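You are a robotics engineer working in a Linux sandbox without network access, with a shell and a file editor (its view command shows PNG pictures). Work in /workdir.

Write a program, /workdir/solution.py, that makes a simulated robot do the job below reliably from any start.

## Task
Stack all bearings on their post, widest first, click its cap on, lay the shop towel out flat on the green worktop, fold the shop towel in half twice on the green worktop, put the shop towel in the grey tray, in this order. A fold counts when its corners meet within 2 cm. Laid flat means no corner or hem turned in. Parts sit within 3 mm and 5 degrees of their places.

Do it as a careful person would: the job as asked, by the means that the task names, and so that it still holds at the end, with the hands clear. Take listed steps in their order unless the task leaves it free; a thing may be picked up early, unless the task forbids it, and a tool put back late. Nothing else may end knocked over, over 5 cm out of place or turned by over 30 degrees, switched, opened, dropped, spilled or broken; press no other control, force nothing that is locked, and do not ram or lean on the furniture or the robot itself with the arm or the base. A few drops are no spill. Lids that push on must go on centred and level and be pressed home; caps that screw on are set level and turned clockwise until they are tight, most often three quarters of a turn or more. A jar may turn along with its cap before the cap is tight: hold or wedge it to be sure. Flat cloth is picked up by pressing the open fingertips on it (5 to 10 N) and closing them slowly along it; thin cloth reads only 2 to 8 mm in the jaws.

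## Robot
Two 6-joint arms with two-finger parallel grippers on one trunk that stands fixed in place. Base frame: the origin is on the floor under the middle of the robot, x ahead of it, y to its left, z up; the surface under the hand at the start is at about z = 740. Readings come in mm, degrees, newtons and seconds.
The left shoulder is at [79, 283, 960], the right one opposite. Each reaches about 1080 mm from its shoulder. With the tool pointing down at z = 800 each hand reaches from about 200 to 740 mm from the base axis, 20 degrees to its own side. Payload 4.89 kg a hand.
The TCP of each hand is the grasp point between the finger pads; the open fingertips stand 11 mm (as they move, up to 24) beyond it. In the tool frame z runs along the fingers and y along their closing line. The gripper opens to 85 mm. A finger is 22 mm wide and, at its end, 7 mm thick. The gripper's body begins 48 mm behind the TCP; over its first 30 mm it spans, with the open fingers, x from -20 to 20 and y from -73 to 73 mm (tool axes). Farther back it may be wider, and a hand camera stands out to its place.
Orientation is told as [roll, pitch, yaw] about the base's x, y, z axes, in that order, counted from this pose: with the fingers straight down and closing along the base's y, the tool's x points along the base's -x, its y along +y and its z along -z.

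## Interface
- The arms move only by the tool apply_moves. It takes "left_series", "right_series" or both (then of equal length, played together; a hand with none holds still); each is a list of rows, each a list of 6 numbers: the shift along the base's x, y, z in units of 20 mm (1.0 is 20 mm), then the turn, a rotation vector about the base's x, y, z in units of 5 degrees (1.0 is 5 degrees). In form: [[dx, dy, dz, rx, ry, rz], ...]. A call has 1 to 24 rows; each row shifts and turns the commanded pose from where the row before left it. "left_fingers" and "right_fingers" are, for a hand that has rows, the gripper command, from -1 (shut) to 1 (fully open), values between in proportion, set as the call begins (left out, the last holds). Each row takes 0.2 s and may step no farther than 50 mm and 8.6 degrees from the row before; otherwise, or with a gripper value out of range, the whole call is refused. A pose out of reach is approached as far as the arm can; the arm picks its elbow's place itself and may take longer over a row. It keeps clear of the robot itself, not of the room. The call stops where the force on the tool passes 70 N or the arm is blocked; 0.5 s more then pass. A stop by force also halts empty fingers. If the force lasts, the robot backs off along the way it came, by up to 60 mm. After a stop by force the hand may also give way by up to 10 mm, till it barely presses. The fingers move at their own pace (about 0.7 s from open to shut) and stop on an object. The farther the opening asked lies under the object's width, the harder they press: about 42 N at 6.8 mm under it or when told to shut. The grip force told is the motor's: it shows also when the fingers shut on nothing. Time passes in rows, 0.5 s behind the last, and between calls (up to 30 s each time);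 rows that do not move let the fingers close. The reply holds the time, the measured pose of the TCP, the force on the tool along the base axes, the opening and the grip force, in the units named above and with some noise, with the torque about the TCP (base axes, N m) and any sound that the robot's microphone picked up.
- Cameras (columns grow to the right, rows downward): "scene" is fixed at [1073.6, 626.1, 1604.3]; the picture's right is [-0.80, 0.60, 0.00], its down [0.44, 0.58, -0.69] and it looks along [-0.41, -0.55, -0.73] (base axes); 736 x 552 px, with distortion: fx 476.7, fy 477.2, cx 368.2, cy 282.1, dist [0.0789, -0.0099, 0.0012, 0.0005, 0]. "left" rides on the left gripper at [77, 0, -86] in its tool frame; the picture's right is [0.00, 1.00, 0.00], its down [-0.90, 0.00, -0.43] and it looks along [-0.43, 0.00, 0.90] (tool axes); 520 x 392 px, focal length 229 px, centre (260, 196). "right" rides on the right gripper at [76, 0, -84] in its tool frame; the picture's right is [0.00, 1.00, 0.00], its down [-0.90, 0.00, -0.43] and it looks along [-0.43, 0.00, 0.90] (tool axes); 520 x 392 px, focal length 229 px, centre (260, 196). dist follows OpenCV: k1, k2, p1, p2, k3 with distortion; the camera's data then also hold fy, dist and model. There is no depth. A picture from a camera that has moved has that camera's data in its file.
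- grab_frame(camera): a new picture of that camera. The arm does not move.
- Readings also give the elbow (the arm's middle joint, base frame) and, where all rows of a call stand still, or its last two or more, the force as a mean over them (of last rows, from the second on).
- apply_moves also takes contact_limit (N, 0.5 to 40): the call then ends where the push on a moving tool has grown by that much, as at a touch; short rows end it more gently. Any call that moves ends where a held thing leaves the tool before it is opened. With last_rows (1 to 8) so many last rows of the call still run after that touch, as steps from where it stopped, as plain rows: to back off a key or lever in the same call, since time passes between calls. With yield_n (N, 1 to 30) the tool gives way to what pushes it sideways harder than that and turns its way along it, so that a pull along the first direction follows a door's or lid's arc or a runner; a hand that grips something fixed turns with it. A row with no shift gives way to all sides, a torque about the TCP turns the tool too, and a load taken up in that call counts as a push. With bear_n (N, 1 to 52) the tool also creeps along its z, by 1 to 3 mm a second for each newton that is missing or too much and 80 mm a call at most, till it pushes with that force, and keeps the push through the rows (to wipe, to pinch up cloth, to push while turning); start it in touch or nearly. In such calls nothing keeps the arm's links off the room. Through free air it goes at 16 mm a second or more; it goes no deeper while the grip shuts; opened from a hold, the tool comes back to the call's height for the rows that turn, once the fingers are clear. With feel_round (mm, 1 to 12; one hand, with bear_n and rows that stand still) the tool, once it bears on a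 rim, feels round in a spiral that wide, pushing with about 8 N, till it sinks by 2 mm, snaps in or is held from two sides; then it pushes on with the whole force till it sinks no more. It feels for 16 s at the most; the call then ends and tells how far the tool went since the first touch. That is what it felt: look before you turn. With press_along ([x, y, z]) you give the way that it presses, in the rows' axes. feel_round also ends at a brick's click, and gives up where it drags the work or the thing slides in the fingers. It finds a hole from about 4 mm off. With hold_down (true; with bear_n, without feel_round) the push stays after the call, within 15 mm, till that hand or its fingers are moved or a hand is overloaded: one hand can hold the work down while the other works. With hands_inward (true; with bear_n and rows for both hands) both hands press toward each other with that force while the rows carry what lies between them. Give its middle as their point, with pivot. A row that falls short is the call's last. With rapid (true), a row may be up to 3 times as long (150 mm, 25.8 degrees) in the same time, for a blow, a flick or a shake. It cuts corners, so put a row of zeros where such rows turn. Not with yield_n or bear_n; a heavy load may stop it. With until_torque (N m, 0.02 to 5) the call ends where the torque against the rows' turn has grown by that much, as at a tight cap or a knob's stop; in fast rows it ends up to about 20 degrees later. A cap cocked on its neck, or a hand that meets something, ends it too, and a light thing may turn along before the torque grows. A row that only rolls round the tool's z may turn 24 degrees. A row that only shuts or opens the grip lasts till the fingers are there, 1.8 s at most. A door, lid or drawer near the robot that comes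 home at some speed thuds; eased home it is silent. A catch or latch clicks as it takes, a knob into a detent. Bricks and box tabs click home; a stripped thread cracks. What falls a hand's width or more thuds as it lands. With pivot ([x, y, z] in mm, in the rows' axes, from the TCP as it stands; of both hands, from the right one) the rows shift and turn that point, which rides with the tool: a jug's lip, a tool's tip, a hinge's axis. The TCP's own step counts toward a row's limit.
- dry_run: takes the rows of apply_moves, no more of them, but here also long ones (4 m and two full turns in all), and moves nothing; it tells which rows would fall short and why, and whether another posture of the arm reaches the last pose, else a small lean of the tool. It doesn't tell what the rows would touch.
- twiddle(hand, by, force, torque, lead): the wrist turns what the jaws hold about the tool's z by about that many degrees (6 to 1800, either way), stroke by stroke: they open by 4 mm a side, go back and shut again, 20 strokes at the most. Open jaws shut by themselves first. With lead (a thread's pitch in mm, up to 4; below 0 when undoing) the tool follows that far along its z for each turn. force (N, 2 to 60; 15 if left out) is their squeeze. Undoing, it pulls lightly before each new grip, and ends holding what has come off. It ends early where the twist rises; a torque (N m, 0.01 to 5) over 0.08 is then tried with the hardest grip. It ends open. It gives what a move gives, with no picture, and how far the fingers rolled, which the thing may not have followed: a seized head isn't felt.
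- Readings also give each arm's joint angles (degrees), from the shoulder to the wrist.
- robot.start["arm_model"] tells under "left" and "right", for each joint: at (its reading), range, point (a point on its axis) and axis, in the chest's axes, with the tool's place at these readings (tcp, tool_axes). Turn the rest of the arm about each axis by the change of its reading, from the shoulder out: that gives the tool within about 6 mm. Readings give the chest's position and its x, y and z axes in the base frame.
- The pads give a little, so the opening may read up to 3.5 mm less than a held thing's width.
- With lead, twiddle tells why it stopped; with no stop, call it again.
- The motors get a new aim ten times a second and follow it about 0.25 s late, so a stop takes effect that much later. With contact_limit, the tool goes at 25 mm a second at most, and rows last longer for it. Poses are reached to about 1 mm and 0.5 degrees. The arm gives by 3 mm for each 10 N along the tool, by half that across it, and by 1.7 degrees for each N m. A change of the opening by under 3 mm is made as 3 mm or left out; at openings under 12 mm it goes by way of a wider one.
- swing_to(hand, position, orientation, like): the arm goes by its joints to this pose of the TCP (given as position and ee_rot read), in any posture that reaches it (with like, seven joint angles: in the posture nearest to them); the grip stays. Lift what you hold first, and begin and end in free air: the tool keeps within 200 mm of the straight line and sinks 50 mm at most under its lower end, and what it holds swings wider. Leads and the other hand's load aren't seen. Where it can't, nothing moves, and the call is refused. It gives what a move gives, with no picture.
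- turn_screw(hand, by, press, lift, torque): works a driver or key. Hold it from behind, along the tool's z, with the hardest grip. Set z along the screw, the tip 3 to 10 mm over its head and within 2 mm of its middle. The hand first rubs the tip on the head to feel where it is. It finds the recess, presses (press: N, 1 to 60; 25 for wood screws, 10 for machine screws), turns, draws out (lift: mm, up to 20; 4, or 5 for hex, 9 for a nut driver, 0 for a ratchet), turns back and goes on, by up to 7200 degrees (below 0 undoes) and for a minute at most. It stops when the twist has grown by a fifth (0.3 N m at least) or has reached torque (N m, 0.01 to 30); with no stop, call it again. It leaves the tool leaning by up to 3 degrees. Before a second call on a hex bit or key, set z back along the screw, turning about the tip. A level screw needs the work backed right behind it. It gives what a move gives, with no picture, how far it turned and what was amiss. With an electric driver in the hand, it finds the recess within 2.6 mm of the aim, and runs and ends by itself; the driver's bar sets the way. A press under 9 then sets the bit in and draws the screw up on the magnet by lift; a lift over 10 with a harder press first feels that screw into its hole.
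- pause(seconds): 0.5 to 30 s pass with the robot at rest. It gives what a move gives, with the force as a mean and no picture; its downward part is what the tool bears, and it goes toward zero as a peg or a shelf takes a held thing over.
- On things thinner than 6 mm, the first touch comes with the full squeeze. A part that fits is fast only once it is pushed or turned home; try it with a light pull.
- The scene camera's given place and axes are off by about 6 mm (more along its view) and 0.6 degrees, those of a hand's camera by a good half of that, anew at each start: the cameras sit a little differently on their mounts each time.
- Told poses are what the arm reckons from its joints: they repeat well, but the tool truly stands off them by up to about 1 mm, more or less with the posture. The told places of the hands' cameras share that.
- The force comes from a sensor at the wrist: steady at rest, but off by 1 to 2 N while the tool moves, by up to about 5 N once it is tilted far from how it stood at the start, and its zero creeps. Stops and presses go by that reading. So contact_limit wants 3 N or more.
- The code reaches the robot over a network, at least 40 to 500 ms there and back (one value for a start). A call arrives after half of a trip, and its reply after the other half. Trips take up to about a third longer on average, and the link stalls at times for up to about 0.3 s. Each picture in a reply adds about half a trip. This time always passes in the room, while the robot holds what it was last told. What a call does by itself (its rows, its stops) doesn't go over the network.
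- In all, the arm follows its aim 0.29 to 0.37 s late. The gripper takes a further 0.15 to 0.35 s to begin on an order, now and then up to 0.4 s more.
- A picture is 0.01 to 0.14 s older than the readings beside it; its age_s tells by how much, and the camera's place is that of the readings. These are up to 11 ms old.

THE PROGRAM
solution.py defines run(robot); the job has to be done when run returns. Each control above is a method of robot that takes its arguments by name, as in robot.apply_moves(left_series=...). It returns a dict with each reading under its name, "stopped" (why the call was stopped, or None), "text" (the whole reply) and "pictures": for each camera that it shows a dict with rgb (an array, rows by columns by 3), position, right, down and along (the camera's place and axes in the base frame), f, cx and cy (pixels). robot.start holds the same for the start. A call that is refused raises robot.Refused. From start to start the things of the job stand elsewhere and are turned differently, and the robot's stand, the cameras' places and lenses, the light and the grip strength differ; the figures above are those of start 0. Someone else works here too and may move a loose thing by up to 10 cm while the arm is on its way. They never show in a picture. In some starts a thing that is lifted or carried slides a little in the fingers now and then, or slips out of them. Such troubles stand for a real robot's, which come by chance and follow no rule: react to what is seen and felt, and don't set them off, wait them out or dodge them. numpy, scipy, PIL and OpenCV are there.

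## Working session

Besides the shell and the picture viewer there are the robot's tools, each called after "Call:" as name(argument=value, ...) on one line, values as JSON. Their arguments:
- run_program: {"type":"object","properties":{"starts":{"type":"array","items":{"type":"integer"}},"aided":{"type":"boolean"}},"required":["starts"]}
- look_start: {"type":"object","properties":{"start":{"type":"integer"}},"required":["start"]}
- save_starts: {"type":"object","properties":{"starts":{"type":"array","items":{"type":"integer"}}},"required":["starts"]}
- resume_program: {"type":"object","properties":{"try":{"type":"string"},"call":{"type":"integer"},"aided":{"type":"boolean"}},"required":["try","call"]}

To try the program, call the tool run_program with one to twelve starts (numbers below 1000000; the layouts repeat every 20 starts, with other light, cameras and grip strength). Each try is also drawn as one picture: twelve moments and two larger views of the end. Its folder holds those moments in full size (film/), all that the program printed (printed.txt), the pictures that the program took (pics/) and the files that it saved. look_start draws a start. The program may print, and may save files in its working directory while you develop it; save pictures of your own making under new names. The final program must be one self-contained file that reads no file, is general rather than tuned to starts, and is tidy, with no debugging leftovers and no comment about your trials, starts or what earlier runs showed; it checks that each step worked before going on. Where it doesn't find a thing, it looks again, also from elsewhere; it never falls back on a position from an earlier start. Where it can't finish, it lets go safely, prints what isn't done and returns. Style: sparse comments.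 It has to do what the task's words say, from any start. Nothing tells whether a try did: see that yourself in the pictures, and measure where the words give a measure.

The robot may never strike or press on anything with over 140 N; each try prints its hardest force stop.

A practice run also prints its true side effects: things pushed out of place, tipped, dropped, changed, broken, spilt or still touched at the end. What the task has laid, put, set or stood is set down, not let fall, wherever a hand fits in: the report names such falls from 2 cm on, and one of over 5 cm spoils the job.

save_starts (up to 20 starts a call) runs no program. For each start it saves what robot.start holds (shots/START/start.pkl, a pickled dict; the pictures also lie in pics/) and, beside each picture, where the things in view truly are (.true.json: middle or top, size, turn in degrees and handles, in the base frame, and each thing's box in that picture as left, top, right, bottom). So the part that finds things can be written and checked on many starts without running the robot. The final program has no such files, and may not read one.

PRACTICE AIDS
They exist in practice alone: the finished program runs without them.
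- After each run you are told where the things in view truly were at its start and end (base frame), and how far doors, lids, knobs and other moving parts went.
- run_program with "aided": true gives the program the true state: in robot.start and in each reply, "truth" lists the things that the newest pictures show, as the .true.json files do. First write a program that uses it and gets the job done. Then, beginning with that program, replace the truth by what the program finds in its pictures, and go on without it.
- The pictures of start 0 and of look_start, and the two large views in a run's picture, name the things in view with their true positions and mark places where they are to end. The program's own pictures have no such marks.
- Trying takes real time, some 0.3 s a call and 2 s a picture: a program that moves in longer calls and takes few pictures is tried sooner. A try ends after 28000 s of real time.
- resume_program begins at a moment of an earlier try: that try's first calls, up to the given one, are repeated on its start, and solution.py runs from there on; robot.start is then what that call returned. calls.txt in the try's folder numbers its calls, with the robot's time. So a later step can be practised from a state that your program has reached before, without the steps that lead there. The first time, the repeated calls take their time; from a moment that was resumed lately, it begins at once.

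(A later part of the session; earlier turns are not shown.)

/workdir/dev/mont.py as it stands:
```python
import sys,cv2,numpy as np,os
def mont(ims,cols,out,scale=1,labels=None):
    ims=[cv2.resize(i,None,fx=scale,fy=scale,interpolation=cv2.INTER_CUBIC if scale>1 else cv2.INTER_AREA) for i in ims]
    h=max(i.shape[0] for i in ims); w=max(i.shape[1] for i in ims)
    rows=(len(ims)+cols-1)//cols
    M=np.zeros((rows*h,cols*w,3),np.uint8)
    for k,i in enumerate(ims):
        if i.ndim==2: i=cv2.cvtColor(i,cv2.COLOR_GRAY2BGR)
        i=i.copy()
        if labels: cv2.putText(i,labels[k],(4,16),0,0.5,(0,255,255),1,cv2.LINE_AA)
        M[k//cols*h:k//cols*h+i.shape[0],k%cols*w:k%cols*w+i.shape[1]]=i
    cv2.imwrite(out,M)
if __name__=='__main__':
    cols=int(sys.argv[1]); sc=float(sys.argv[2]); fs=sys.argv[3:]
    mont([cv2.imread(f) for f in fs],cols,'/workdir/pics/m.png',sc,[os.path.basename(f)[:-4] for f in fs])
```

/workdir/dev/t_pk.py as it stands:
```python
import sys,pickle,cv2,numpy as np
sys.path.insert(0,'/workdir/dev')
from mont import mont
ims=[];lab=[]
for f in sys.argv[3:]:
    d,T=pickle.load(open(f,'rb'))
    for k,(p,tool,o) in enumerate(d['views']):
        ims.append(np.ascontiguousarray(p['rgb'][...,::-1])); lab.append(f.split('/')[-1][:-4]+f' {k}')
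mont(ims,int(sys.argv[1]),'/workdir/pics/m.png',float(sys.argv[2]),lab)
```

Call:
run_program(starts=[5,10,18], aided=true)

```text
start 5: the program ran to its end; ended at 431 s after 389 calls; force stops 0; side effects: none; picture: runs/017_start5/film.png
truly, at the start (base frame, mm): white-sealed bearing middle [629.0, 293.0, 753.0], turned 16.0 degrees; black-sealed bearing middle [507.0, 121.0, 755.0], turned 37.0 degrees; blue-sealed bearing middle [492.0, 292.0, 756.0], turned -90.0 degrees; red-sealed bearing middle [580.0, 158.0, 755.0], turned -90.0 degrees; green-sealed bearing middle [362.0, 321.0, 754.0], turned -95.0 degrees; orange-sealed bearing middle [586.0, 220.0, 754.0], turned -90.0 degrees; brown-sealed bearing middle [454.0, 211.0, 753.0], turned -85.0 degrees; keeper cap middle [278.0, 225.0, 752.0], turned 87.0 degrees; shop towel middle [543.0, -176.0, 759.0], its own corners [[511.0, -161.0, 741.0], [433.0, -213.0, 746.0], [586.0, -268.0, 741.0], [681.0, -70.0, 741.0]], 28% lying open; green worktop top [647.0, -160.0, 740.0], turned -90.0 degrees; grey tray top [450.0, -506.0, 744.0], turned -116.0 degrees; new copper coil middle [608.0, 710.0, 759.0], turned -90.0 degrees; bearing post middle [373.0, 190.0, 804.0], turned -90.0 degrees; bearing board middle [458.0, 230.0, 744.0], turned -90.0 degrees; red scrap tray middle [728.0, 680.0, 757.0], turned -90.0 degrees
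truly, at the end (base frame, mm): white-sealed bearing middle [371.0, 188.0, 769.0], turned 15.0 degrees; black-sealed bearing middle [371.0, 188.0, 783.0], turned -45.0 degrees; blue-sealed bearing middle [371.0, 189.0, 798.0], turned -75.0 degrees; red-sealed bearing middle [371.0, 189.0, 811.0], turned -96.0 degrees; green-sealed bearing middle [371.0, 188.0, 822.0], turned -125.0 degrees; orange-sealed bearing middle [371.0, 188.0, 833.0], turned -23.0 degrees; brown-sealed bearing middle [372.0, 189.0, 842.0], turned -103.0 degrees; keeper cap middle [278.0, 225.0, 752.0], turned 87.0 degrees; shop towel middle [543.0, -176.0, 759.0], its own corners [[511.0, -161.0, 741.0], [433.0, -213.0, 746.0], [586.0, -268.0, 741.0], [681.0, -70.0, 741.0]], 28% lying open; green worktop top [647.0, -160.0, 740.0], turned -90.0 degrees; grey tray top [450.0, -506.0, 744.0], turned -116.0 degrees; bearing post middle [371.0, 188.0, 804.0], turned -90.0 degrees; bearing board middle [457.0, 229.0, 744.0], turned -90.0 degrees; grey tray middle [450.0, -506.0, 757.0], turned -116.0 degrees; blue t-shirt middle [745.0, -522.0, 784.0], its own corners (two of the hem, then the upper outer ends) [[651.0, -530.0, 743.0], [755.0, -504.0, 742.0], [664.0, -648.0, 752.0], [676.0, -463.0, 741.0]], the middle of its top edge [854.0, -554.0, 744.0], 12% lying open
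the cap is not on the post

start 10: the program ran to its end; ended at 523 s after 409 calls; force stops 0; side effects: none; picture: runs/017_start10/film.png
truly, at the start (base frame, mm): white-sealed bearing middle [697.0, 238.0, 755.0], turned 26.0 degrees; black-sealed bearing middle [597.0, 81.0, 756.0], turned -13.0 degrees; blue-sealed bearing middle [584.0, 294.0, 754.0], turned 54.0 degrees; red-sealed bearing middle [680.0, 108.0, 755.0], turned -90.0 degrees; green-sealed bearing middle [503.0, 218.0, 754.0], turned 8.0 degrees; orange-sealed bearing middle [570.0, 207.0, 754.0], turned -53.0 degrees; brown-sealed bearing middle [625.0, 193.0, 753.0], turned -90.0 degrees; keeper cap middle [352.0, 224.0, 749.0], turned -150.0 degrees; shop towel middle [563.0, -153.0, 763.0], its own corners [[534.0, -164.0, 741.0], [472.0, -242.0, 741.0], [613.0, -216.0, 748.0], [647.0, -7.0, 741.0]], 22% lying open; green worktop top [747.0, -210.0, 740.0], turned -90.0 degrees; grey tray top [566.0, -519.0, 744.0], turned -96.0 degrees; bearing board middle [558.0, 180.0, 744.0], turned -90.0 degrees; new copper coil middle [708.0, 660.0, 759.0], turned -90.0 degrees; bearing post middle [473.0, 140.0, 804.0], turned -90.0 degrees; red scrap tray middle [828.0, 630.0, 757.0], turned -90.0 degrees
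truly, at the end (base frame, mm): white-sealed bearing middle [473.0, 140.0, 769.0], turned 13.0 degrees; black-sealed bearing middle [474.0, 139.0, 783.0], turned 2.0 degrees; blue-sealed bearing middle [473.0, 140.0, 798.0], turned 144.0 degrees; red-sealed bearing middle [473.0, 140.0, 811.0], turned -90.0 degrees; brown-sealed bearing middle [474.0, 139.0, 842.0], turned -75.0 degrees; keeper cap middle [645.0, 208.0, 761.0], turned 180.0 degrees; shop towel middle [563.0, -153.0, 763.0], its own corners [[534.0, -164.0, 741.0], [472.0, -242.0, 741.0], [613.0, -216.0, 748.0], [647.0, -7.0, 741.0]], 22% lying open; green worktop top [747.0, -210.0, 740.0], turned -90.0 degrees; grey tray top [566.0, -519.0, 744.0], turned -96.0 degrees; bearing board middle [558.0, 180.0, 744.0], turned -90.0 degrees; bearing post middle [473.0, 140.0, 804.0], turned -90.0 degrees; grey tray middle [566.0, -519.0, 757.0], turned -96.0 degrees
the cap is not on the post

start 18: the program ran to its end; ended at 170 s after 105 calls; force stops 0; side effects: none; picture: runs/017_start18/film.png
truly, at the start (base frame, mm): white-sealed bearing middle [566.0, 263.0, 755.0], turned 170.0 degrees; black-sealed bearing middle [464.0, 87.0, 756.0], turned -26.0 degrees; blue-sealed bearing middle [316.0, 292.0, 754.0], turned 75.0 degrees; red-sealed bearing middle [556.0, 111.0, 755.0], turned -67.0 degrees; green-sealed bearing middle [244.0, 284.0, 752.0], turned -154.0 degrees; orange-sealed bearing middle [536.0, 170.0, 754.0], turned -90.0 degrees; brown-sealed bearing middle [434.0, 174.0, 753.0], turned -69.0 degrees; keeper cap middle [377.0, 61.0, 749.0], turned 2.0 degrees; shop towel middle [496.0, -235.0, 761.0], its own corners [[473.0, -200.0, 741.0],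 [391.0, -275.0, 743.0], [514.0, -350.0, 750.0], [615.0, -136.0, 741.0]], 25% lying open; green worktop top [597.0, -210.0, 740.0], turned -90.0 degrees; red scrap tray middle [678.0, 630.0, 757.0], turned -90.0 degrees; new copper coil middle [558.0, 660.0, 759.0], turned -90.0 degrees
truly, at the end (base frame, mm): white-sealed bearing middle [323.0, 140.0, 769.0], turned 155.0 degrees; black-sealed bearing middle [464.0, 87.0, 756.0], turned -26.0 degrees; blue-sealed bearing middle [316.0, 292.0, 754.0], turned 75.0 degrees; red-sealed bearing middle [556.0, 111.0, 755.0], turned -67.0 degrees; green-sealed bearing middle [244.0, 284.0, 752.0], turned -154.0 degrees; orange-sealed bearing middle [536.0, 170.0, 754.0], turned -90.0 degrees; brown-sealed bearing middle [434.0, 174.0, 753.0], turned -69.0 degrees; keeper cap middle [377.0, 61.0, 749.0], turned 2.0 degrees; shop towel middle [496.0, -235.0, 761.0], its own corners [[473.0, -200.0, 741.0], [391.0, -275.0, 743.0], [514.0, -350.0, 750.0], [615.0, -136.0, 741.0]], 25% lying open; green worktop top [597.0, -210.0, 740.0], turned -90.0 degrees; grey tray top [400.0, -506.0, 744.0], turned -80.0 degrees; blue t-shirt middle [695.0, -572.0, 784.0], its own corners (two of the hem, then the upper outer ends) [[601.0, -580.0, 743.0], [705.0, -554.0, 742.0], [614.0, -698.0, 752.0], [626.0, -513.0, 741.0]], the middle of its top edge [804.0, -604.0, 744.0], 12% lying open; grey tray middle [400.0, -506.0, 757.0], turned -80.0 degrees; bearing board middle [408.0, 180.0, 744.0], turned -90.0 degrees
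the white-sealed bearing is not on the post
```

```bash
cd /workdir; grep -v "^      mv\|   post" runs/017_start5/log.txt | cut -c1-190 | head -75; echo; grep -v "^      mv\|   post" runs/017_start18/log.txt | cut -c1-200 | head -16
```

```text
1798198418.99
survey white-sealed bearing 12.0 [('whi', array([631., 292., 760.]), 0.94), ('bla', array([507., 119., 761.]), 0.97), ('blu', array([492., 292., 763.]), 1.06), ('red', array([580., 158., 760
   FIT close white n04 [628.8 293.  753.2] tilt 13 score 0.86 err [-0.2 -0.   0.2] ttilt 14 [0.86, 0.65, 0.5]
   FIT down white n05 [629.6 292.8 752.6] tilt 13 score 1.02 err [ 0.6 -0.2 -0.4] ttilt 14
   take white-sealed bearing [636.6 293.  770.    0.1  46.4   0.1] 68 short 0.05 shift [ 0.8 -0.3]
   FIT held white n06 [468.8 189.9 895.6] tilt 6 score 0.85 err [-0.2 -0.1  0.6] ttilt 1 [ 1.  -0.1  0.3]
   FIT held white n07 [372.7 190.  786.8] tilt 1 score 0.91 err [-0.3 -0.   0.8] ttilt 1 [-0.3 -0.  -0.3]
   over [-0.9 -0.1  0. ] 0.13 -0.32
   aim [-1.2 -0.4]
   seated 0.88
   FIT on post white n09 [372.1 190.3 769.9] tilt 3 score 0.79 err [-0.9  0.3  0.9] ttilt 0 [-1.3  0.2  0.4] [0.79, 0.78, 0.75]
survey black-sealed bearing 57.6 [('bla', array([506., 119., 761.]), 0.98), ('blu', array([491., 292., 763.]), 1.06), ('red', array([580., 158., 760.]), 1.04), ('gre', array([362., 321., 760
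   FIT close black n14 [506.3 120.4 755.3] tilt 18 score 1.03 err [-0.7 -0.6  0.3] ttilt 19 [1.03, 0.65, 0.47]
   FIT down black n15 [503.6 119.8 756.1] tilt 16 score 0.98 err [-3.4 -1.2  1.1] ttilt 19
   take black-sealed bearing [506.3 118.8 773.3  -0.1  14.9  90. ] 65 short -0.64 shift [-2.8 -0.4]
   FIT held black n16 [466.  191.2 896.9] tilt 5 score 1.09 err [-1.   0.2  0.9] ttilt 0 [-1.1 -0.2  1. ]
   FIT held black n17 [373.1 191.1 803.6] tilt 1 score 1.18 err [0.1 0.1 0.6] ttilt 0 [ 0.7  1.  -0.4]
   over [1.  0.6 0. ] 0.12 0.54
   aim [0.4 0.3]
   seated 5.14
   FIT on post black n19 [371.4 189.1 783.4] tilt 1 score 1.07 err [-0.6  0.1  0.4] ttilt 0 [-1.1 -1.2 -0.1] [1.07, 1.05, 1.0]
survey blue-sealed bearing 112.2 [('blu', array([491., 291., 762.]), 1.06), ('red', array([580., 157., 760.]), 1.05), ('gre', array([361., 320., 759.]), 1.07), ('ora', array([585., 219., 758
   FIT close blue- n24 [491.3 291.1 755.4] tilt 1 score 1.02 err [-0.7  0.1 -0.6] ttilt 0 [1.02, 0.48, 0.57]
   FIT down blue- n25 [491.4 290.7 756. ] tilt 2 score 1.04 err [-0.6 -0.3  0. ] ttilt 0
   take blue-sealed bearing [495.6 289.9 774.9   0.   33.  -15. ] 60 short 0.14 shift [ 0.4 -0.5]
   FIT held blue- n26 [466.  190.  895.9] tilt 5 score 1.02 err [-1.  -0.   0.9] ttilt 1 [-0.3  0.2  0.3]
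   FIT held blue- n27 [371.6 188.8 812.9] tilt 6 score 1.04 err [-0.4 -0.2  1.9] ttilt 2 [ 0.8 -0.2 -4.5]
   over [ 0.5 -0.5  0. ] 0.13 0.36
   aim [-0.9  0. ]
   seated 6.06
   FIT on post blue- n29 [370.7 188.8 798.5] tilt 2 score 0.97 err [-0.3 -0.2  0.5] ttilt 0 [-1.1 -0.2  0.5] [0.97, 0.96, 0.91]
survey red-sealed bearing 162.3 [('red', array([579., 157., 760.]), 1.05), ('gre', array([360., 320., 760.]), 1.06), ('ora', array([584., 219., 758.]), 0.94), ('bro', array([452., 210., 756.
   FIT close red-s n34 [578.9 156.9 754.7] tilt 1 score 0.95 err [-0.1 -0.1 -0.3] ttilt 0 [0.95, 0.58, 0.66]
   FIT down red-s n35 [578.9 156.9 755.2] tilt 2 score 1.08 err [-0.1 -0.1  0.2] ttilt 0
   take red-sealed bearing [584.  156.9 775.7   0.   33.    0. ] 53 short 0.6 shift [ 0.1 -0.2]
   FIT held red-s n36 [465.1 189.1 893.1] tilt 6 score 1.05 err [-0.9  0.1  1.1] ttilt 0 [0.3 0.1 0.4]
   FIT held red-s n37 [372.3 188.8 827.9] tilt 1 score 1.07 err [-0.7 -0.2  0.9] ttilt 1 [ 1.5 -0.1 -0.7]
   over [ 0.4 -0.4  0. ] 0.14 0.63
   aim [-0.5 -0.1]
   seated 1.83
   FIT on post red-s n39 [371.2 189.2 811.4] tilt 2 score 0.92 err [0.2 0.2 0.4] ttilt 0 [0.5 0.5 0.4] [0.92, 0.91, 0.88]
survey green-sealed bearing 203.7 [('gre', array([360., 320., 760.]), 1.07), ('ora', array([584., 219., 758.]), 0.95), ('bro', array([452., 210., 756.]), 0.97)]
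   FIT close green n44 [360.4 319.9 754.3] tilt 1 score 1.07 err [-0.6 -0.1  0.3] ttilt 0 [1.07, 0.62, 0.74]
   FIT down green n45 [359.3 320.3 755. ] tilt 1 score 1.19 err [-1.7  0.3  1. ] ttilt 0
   take green-sealed bearing [365.  322.6 776.2   0.   33.   30. ] 48 short -0.29 shift [-0.9  0.4]
   FIT held green n46 [464.1 190.3 894.4] tilt 5 score 1.07 err [-0.9  0.3  1.4] ttilt 0 [-1.   0.2  1.4]
   FIT held green n47 [371.4 188.8 837.8] tilt 4 score 1.15 err [ 0.4 -0.2  0.8] ttilt 0 [ 0.6 -0.1 -0.7]
   over [ 0.5 -0.7  0. ] 0.13 -0.08
   aim [ 0.1 -0.3]
   seated 1.12
   FIT on post green n49 [370.7 188.5 822.1] tilt 3 score 0.96 err [-0.3  0.5  0.1] ttilt 0 [-0.1 -0.4 -0.4] [0.96, 0.95, 0.92]
survey orange-sealed bearing 247.1 [('ora', array([584., 219., 758.]), 0.95), ('bro', array([452., 210., 756.]), 0.96)]
   FIT close orang n54 [584.2 218.6 752.3] tilt 5 score 0.88 err [-0.8 -0.4 -1.7] ttilt 0 [0.88, 0.85]
   FIT down orang n55 [585.  217.  754.5] tilt 1 score 0.96 err [ 0.  -2.   0.5] ttilt 0
   take orange-sealed bearing [587.  213.8 776.4  -0.   33.  -60. ] 45 short -0.43 shift [ 0.9 -1.7]
   FIT held orang n56 [463.8 189.  893.8] tilt 5 score 1.02 err [-1.2  0.   0.8] ttilt 1 [-2.3  0.3  1.1]
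   FIT held orang n57 [371.5 188.5 848.2] tilt 5 score 1.1 err [-0.5  0.5  1.2] ttilt 1 [ 0.7 -0.3 -0. ]
   over [0.6 0.1 0. ] 0.14 0.17
   aim [-0.   0.2]
   seated 1.37
   FIT on post orang n59 [370.9 188.7 832.6] tilt 3 score 0.91 err [-0.1 -0.3 -0.4] ttilt 0 [ 0.2  0.1 -0.4] [0.91, 0.9, 0.87]
survey brown-sealed bearing 287.8 [('bro', array([452., 210., 755.]), 0.96)]
   FIT close brown n64 [453.  209.7 751.8] tilt 3 score 1.07 err [ 0.  -0.3 -1.2] ttilt 0 [1.07]
   FIT down brown n65 [452.3 209.9 753.7] tilt 0 score 1.19 err [-0.7 -0.1  0.7] ttilt 0
   take brown-sealed bearing [458.6 211.2 776.8  -0.   33.   15. ] 39 short 0.39 shift [-0.7  0.3]
   FIT held brown n66 [464.2 189.  890.2] tilt 2 score 1.11 err [0.2 0.  1.2] ttilt 2 [-2.  -0.1  0.5]
   FIT held brown n67 [370.3 188.8 855.3] tilt 2 score 1.14 err [-0.7 -0.2  1.3] ttilt 2 [-0.6  0.1 -0.4]
   over [0.7 0.2 0. ] 0.13 0.65
   aim [1.  0.2]
   seated 1.35
   FIT on post brown n69 [371.3 188.9 841.5] tilt 4 score 0.94 err [-0.7 -0.1 -0.5] ttilt 0 [ 0.2  0.3 -0.5] [0.94, 0.93, 0.91]
   dry: left hand would fall short: row 5, 6 (row 5: the arm would meet the robot's body; short by 40.0 mm and 0.0 degrees; another posture of the arm reaches the last pose)
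   dry: left hand would fall short: row 5, 6 (row 5: the arm would meet the robot's body; short by 43.0 mm and 0.0 degrees; another posture of the arm reaches the last pose)
   dry: left hand would fall short: row 6, 7 (row 6: the arm would meet the robot's body; short by 41.0 mm and 0.0 degrees; another posture of the arm reaches the last pose)
   dry: left hand would fall short: row 6, 7 (row 6: the arm would meet the robot's body; short by 41.0 mm and 0.0 degrees; another posture of the arm reaches the last pose)

1798198419.35
survey white-sealed bearing 18.9 [('whi', array([567., 264., 761.]), 0.81), ('bla', array([464.,  88., 763.]), 1.13), ('blu', array([317., 294., 760.]), 0.89), ('red', array([556., 112., 762.]), 1.05)
   FIT close white n04 [566.2 263.3 754.2] tilt 3 score 0.88 err [ 0.2  0.3 -0.8] ttilt 0 [0.88, 0.62, 0.45]
   FIT down white n05 [566.7 263.2 756. ] tilt 0 score 0.86 err [0.7 0.2 1. ] ttilt 0
   take white-sealed bearing [569.8 264.3 773.6  -0.   33.   15. ] 68 short 0.07 shift [ 0.4 -0.1]
   FIT held white n06 [417.8 140.4 896.5] tilt 4 score 0.81 err [-0.2  0.4  1.5] ttilt 1 [0.1 0.  0.9]
   FIT held white n07 [323.  142.2 787.6] tilt 2 score 0.96 err [-0.   0.2  1.6] ttilt 1 [ 0.3  1.4 -0. ]
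   over [ 0.2 -0.9  0. ] 0.15 0.14
   aim [-0.2 -0.6]
   seated 1.24
   FIT on post white n09 [323.  140.4 770.4] tilt 2 score 0.77 err [0.  0.4 1.4] ttilt 0 [-0.1 -0.6  0.9] [0.77, 0.75, 0.73]
survey white-sealed bearing 77.5 [('bla', array([464.,  88., 764.]), 1.12), ('blu', array([317., 294., 760.]), 0.88), ('red', array([556., 112., 760.]), 1.04), ('gre', array([244., 285., 759.]), 0.79)
survey white-sealed bearing 89.5 [('bla', array([464.,  88., 763.]), 1.19), ('blu', array([317., 295., 760.]), 0.91), ('red', array([556., 111., 760.]), 0.97), ('gre', array([243., 285., 759.]), 0.81)
survey white-sealed bearing 122.3 [('bla', array([464.,  88., 764.]), 1.16), ('blu', array([316., 295., 760.]), 0.95), ('red', array([556., 112., 761.]), 1.0), ('gre', array([243., 286., 757.]), 0.88)
survey white-sealed bearing 170.1 [('bla', array([464.,  88., 764.]), 1.17), ('blu', array([316., 295., 760.]), 0.94), ('red', array([556., 112., 761.]), 1.0), ('gre', array([242., 286., 757.]), 0.89)
UNFINISHED the white-sealed bearing is not on the post
```

```bash
cd /workdir; grep -B7 "seated 5.14" runs/017_start5/log.txt | cut -c1-230; grep -v "^      mv\|   post" runs/017_start5/log.txt | cut -c1-150 | sed -n '72,$p' | uniq -c | awk 'NR<8 || !/dry:/' | head -30; echo;  grep -v "^      mv\|   post\|dry:" runs/017_start10/log.txt | cut -c1-170 | grep "seated\|on post\|cap\|contrast\|UNF"; grep -c dry: runs/017_start10/log.txt
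```

```text
      mv 85.8 15  {'contact_limit': 5} |l [378.1 190.8 820.6   0.2  32.8  -0.3] F[ 0.2 -0.9  0.2] o50.7/28 
   FIT held black n17 [373.1 191.1 803.6] tilt 1 score 1.18 err [0.1 0.1 0.6] ttilt 0 [ 0.7  1.  -0.4]
   over [1.  0.6 0. ] 0.12 0.54
   aim [0.4 0.3]
      mv 86.9 1   |l [378.8 190.2 820.3   0.2  32.8   0.2] F[ 0.1 -0.1  0.5] o50.7/28 
      mv 88.9 11  {'contact_limit': 5} |l [378.3 190.  809.4  -0.2  33.1  -0. ] F[ 1.  -2.  -2.8] o50.4/26 stopped in row 7 (left hand): the force on the tool changed by as much as was asked; the commanded pose now li
      mv 98.8 6  {'bear_n': 8, 'press_along': [0.0, 0.0, -1.0], 'feel_round': 3} |l [376.9 188.5 805.2   0.1  33.5   0.1] F[-0.5 -1.   7. ] o50.4/26 stopped in row 6 (left hand): it sank and bears again, or is held from two sides;
   seated 5.14
      1    dry: left hand would fall short: row 5, 6 (row 5: the arm would meet the robot's body; short by 40.0 mm and 0.0 degrees; another posture of the arm
      1    dry: left hand would fall short: row 5, 6 (row 5: the arm would meet the robot's body; short by 43.0 mm and 0.0 degrees; another posture of the arm
      2    dry: left hand would fall short: row 6, 7 (row 6: the arm would meet the robot's body; short by 41.0 mm and 0.0 degrees; another posture of the arm
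      1 UNFINISHED the cap is not on the post
      1 1798199125.42

   seated -0.39
   FIT on post white n09 [473.2 140.  769.6] tilt 2 score 0.94 err [0.2 0.  0.6] ttilt 0 [-0.9  0.2  0.1] [0.94, 0.93, 0.89]
   seated 0.16
   FIT on post black n19 [473.8 139.8 783.4] tilt 1 score 1.16 err [ 0.8 -0.2  0.4] ttilt 0 [ 0.1 -0.4 -0.1] [1.16, 1.14, 1.09]
   seated -0.25
   FIT on post blue- n29 [473.5 140.1 797.4] tilt 2 score 1.07 err [ 0.5  0.1 -0.6] ttilt 0 [-0.1  0.4 -0.6] [1.07, 1.05, 1.0]
   seated 0.72
   FIT on post red-s n39 [473.4 140.1 810. ] tilt 2 score 1.03 err [ 0.4  0.1 -1. ] ttilt 0 [ 0.1  0.5 -1. ] [1.03, 1.02, 0.98]
   seated 0.87
   FIT on post green n49 [473.7 139.7 821.8] tilt 2 score 1.08 err [ 0.7  0.7 -0.2] ttilt 0 [ 0.6  0.3 -0.7] [1.08, 1.07, 1.03]
   seated 1.29
   FIT on post orang n59 [473.8 139.6 832. ] tilt 2 score 1.02 err [-0.2  0.6 -1. ] ttilt 0 [ 0.5  0.2 -1. ] [1.02, 1.01, 0.99]
   seated 0.87
   FIT on post brown n69 [473.7 139.5 841. ] tilt 4 score 1.02 err [-0.3  0.5 -1. ] ttilt 0 [ 0.  -0.2 -1. ] [1.02, 1.02, 1.0]
   end contrast 0.47 1 0.99
   FIT cap cap n74 [351.8 224.6 749.9] tilt 173 score 0.0 err [-0.2  0.6  0.9] ttilt 180 0.38
   take cap [369.7 229.4 765.8   0.   55.   15. ] 39 short -0.56 shift [0.1 0.3]
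UNFINISHED the cap is not on the post
0
```

```bash
cd /workdir; grep -A32 "take cap" runs/017_start10/log.txt | cut -c1-200; ls runs/017_start10/look* | tail -1;  ls runs/017_start5/look* | tail -1; R=runs/017_start10; python3 dev/t_pk.py 3 1.0 $R/look_7[3-9].pkl $R/look_8[0-1].pkl
```

```text
   take cap [369.7 229.4 765.8   0.   55.   15. ] 39 short -0.56 shift [0.1 0.3]
      mv 392.5 2 {'l': 0}  |l [369.5 229.3 765.3   0.   55.1  14.8] F[1.3 1.4 1.7] o23.2/34 
      mv 394.2 4   |l [369.1 229.5 914.7   0.1  55.   15. ] F[1.5 1.1 1.2] o23.2/34 
      mv 397.2 9   |l [647.4 224.7 913.6  -0.1 -35.  -89.9] F[-0.9  2.   1.1] o23.2/34 
      mv 398.8 3   |l [649.3 224.8 793.7  -0.1 -35.1 -89.9] F[-0.2  2.7  1.2] o23.2/34 
      mv 401.2 11  {'contact_limit': 5} |l [648.3 225.3 779.1  -0.1 -35.  -89.9] F[-0.3  2.6  2.6] o23.2/34 stopped in row 8 (left hand): the force on the tool changed by as much as was asked; the com
      mv 402.7 1 {'l': 36}  |l [648.2 225.3 779.1  -0.1 -35.  -89.9] F[-0.4  2.5  1.4] o36.4/0 
      mv 404.2 3   |l [648.2 225.5 913.7  -0.1 -35.  -89.8] F[0.1 2.2 0.2] o36.4/0 
      mv 406.5 7 {'l': 85}  |l [528.7 178.7 916.7   0.   21.8  -0.2] F[ 0.6 -0.1  0. ] o85.3/0 
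      mv 408.3 2 {'l': 85}  |l [656.7 178.8 915.8  -0.1  22.1  -0.3] F[ 0.5 -0.3  0.2] o85.3/0 
      mv 410.2 3 {'l': 85}  |l [797.5 179.8 916.1   0.2  22.2   0.3] F[ 0.5 -0.4  0.6] o85.3/0 
   post [473.7 139.5 763. ] 0.21
      mv 413.3 2 {'l': 85}  |l [662.9 209.2 913.4  -0.2  32.7   0.2] F[0.8 0.  0.6] o85.3/0 
      mv 415.4 2   |l [660.1 209.7 820.5   0.2  33.1  -0.1] F[1.  0.5 0.9] o85.3/0 
      mv 417.8 5   |l [648.7 209.5 824.3   0.1   0.2  -0.1] F[ 0.1  0.2 -0.2] o85.3/0 
      mv 419.9 2   |l [648.1 209.5 914.    0.    0.1  -0.1] F[ 0.2  0.3 -0.4] o85.3/0 
      mv 421.8 5 {'l': 85}  |l [624.  164.2 914.3  -0.1  -0.2  63.8] F[0.1 0.1 0.2] o85.3/0 
      mv 423.4 3   |l [623.  164.  815.6   0.   -0.1  63.6] F[ 0.3 -0.2  0.6] o85.3/0 
      mv 425.4 3   |l [623.1 164.2 915.3  -0.1   0.4  63.6] F[0.  0.3 0. ] o85.3/0 
      mv 427.5 5 {'l': 85}  |l [552.6 139.4 915.6   0.1  21.8   0. ] F[0.8 0.3 0.4] o85.3/0 
      mv 429.2 2 {'l': 85}  |l [682.3 138.7 915.9   0.2  22.    0. ] F[ 0.7 -0.3  0.4] o85.3/0 
      mv 431.6 3 {'l': 85}  |l [816.2 139.2 915.   -0.2  21.8  -0.2] F[0.2 0.  0.9] o85.3/0 
   post [473.8 139.6 763. ] 0.24
      mv 434.2 3 {'l': 85}  |l [657.8 211.1 914.7  -0.3  32.7   0.2] F[1.3 0.2 0.7] o85.3/0 
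      mv 435.5 2   |l [659.2 210.  819.9   0.4  33.3   0. ] F[ 0.7 -0.1  0.8] o85.3/0 
      mv 437.9 5   |l [645.1 210.9 823.4  -0.2  -0.2   0.1] F[ 0.4 -0.5 -0.6] o85.3/0 
      mv 440.0 2   |l [645.3 211.5 914.8  -0.2  -0.3   0.1] F[ 0.2  0.2 -0.6] o85.3/0 
      mv 441.9 5 {'l': 85}  |l [624.6 254.2 913.6  -0.1  -0.1 -64.6] F[0.1 0.3 0.1] o85.3/0 
      mv 443.4 3   |l [623.6 254.3 815.6   0.1   0.4 -64.4] F[-0.1  0.2 -0.2] o85.3/0 
      mv 445.4 3   |l [623.8 254.2 914.3   0.2   0.3 -64.4] F[-0.3  0.3 -0.5] o85.3/0 
      mv 447.4 5 {'l': 85}  |l [497.  288.6 916.1   0.   21.8  -0. ] F[ 1.  -0.3  0.7] o85.3/0 
      mv 449.4 2 {'l': 85}  |l [611.1 289.6 915.1   0.1  22.4  -0. ] F[0.6 0.  0.6] o85.3/0 
      mv 451.1 2 {'l': 85}  |l [724.6 288.8 916.8  -0.3  21.9  -0.2] F[ 0.4 -0.5  0.4] o85.3/0 
runs/017_start10/look_99.pkl
runs/017_start5/look_99.pkl
```

View /workdir/pics/m.png

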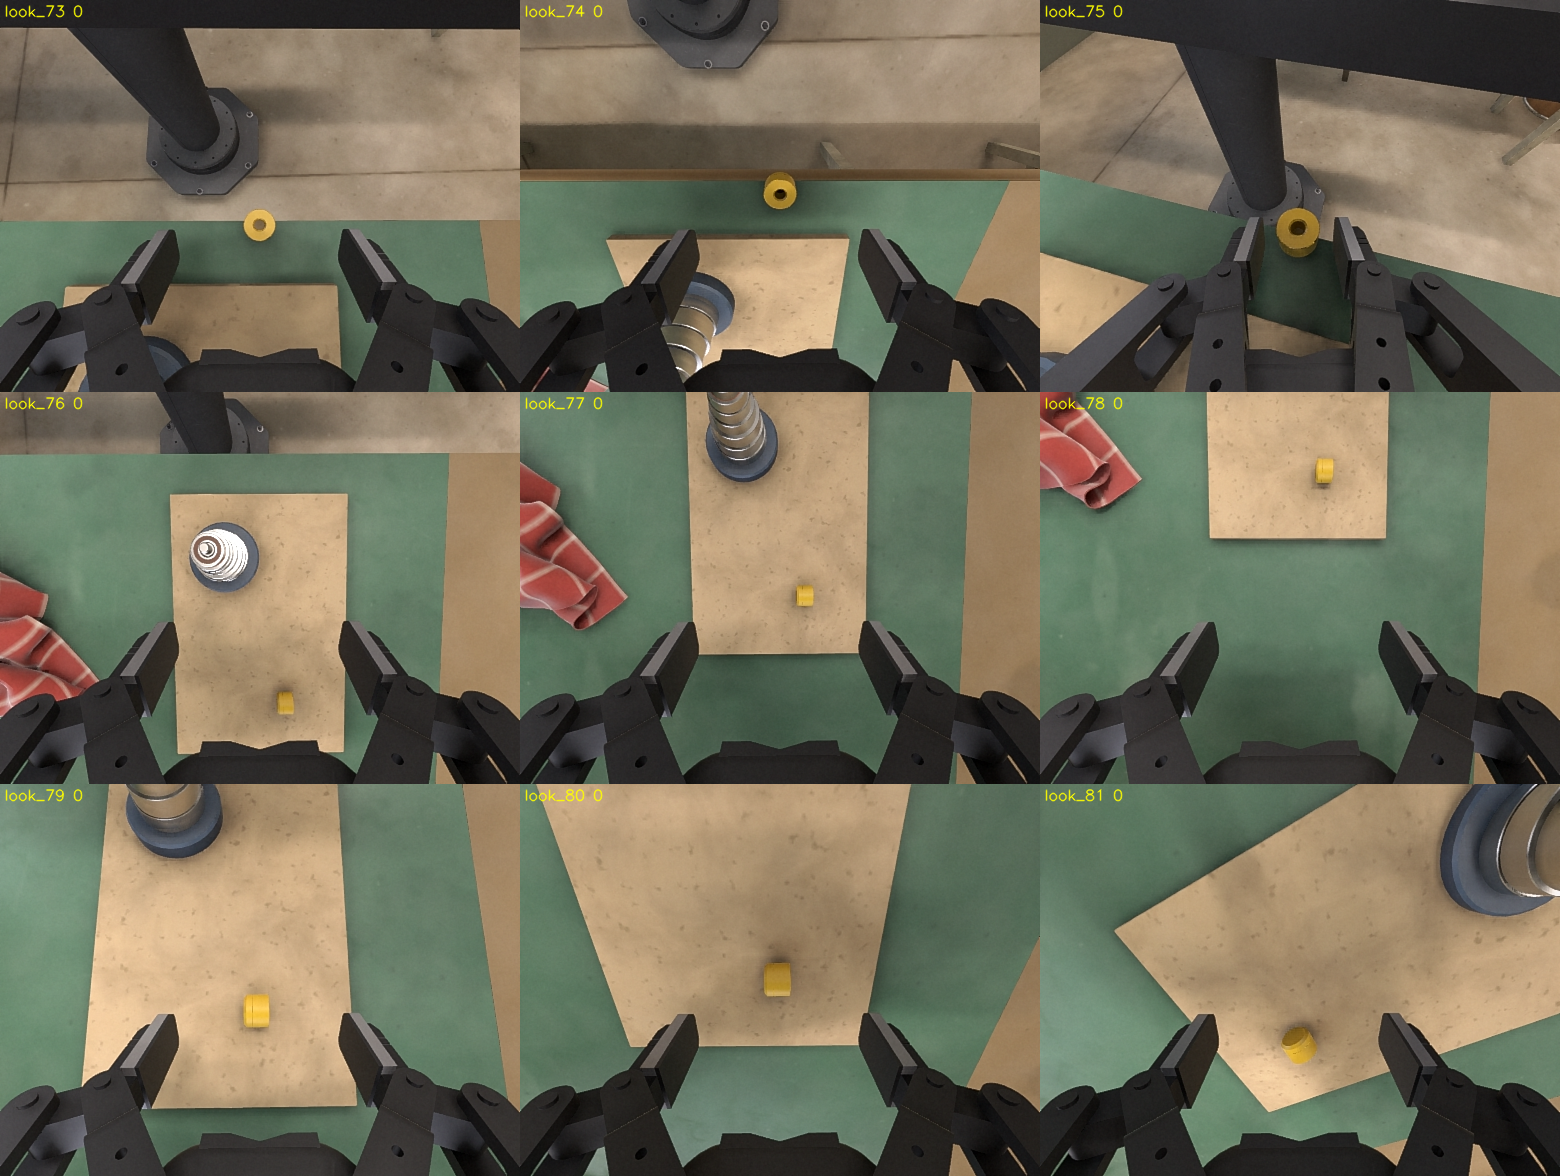

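```bash
cd /workdir; ls; ls src dev; wc -l src/*
```

```text
dev
pics
runs
shots
solution.py
src
start0
dev:
base0.py
build.sh
bx.sh
dbg.py
exp2.py
exp3.py
exp_common.py
fake.py
load.py
m10.py
m11.py
m12.py
m13.py
m20.py
m21.py
m8.py
m9.py
main_exp4.py
mont.py
mounts.pkl
old2_p6.py
old_p6.py
t_bench.py
t_cal.py
t_cloth.py
t_fing.py
t_frame.py
t_part.py
t_pk.py
t_ring.py
t_seal.py
t_zoom.py

src:
p0_head.py
p1_rig.py
p2_view.py
p3_parts.py
p4_stack.py
p5_cloth.py
p6_towel.py
  105 src/p0_head.py
  129 src/p1_rig.py
  188 src/p2_view.py
  250 src/p3_parts.py
  376 src/p4_stack.py
  144 src/p5_cloth.py
  351 src/p6_towel.py
 1543 total
```

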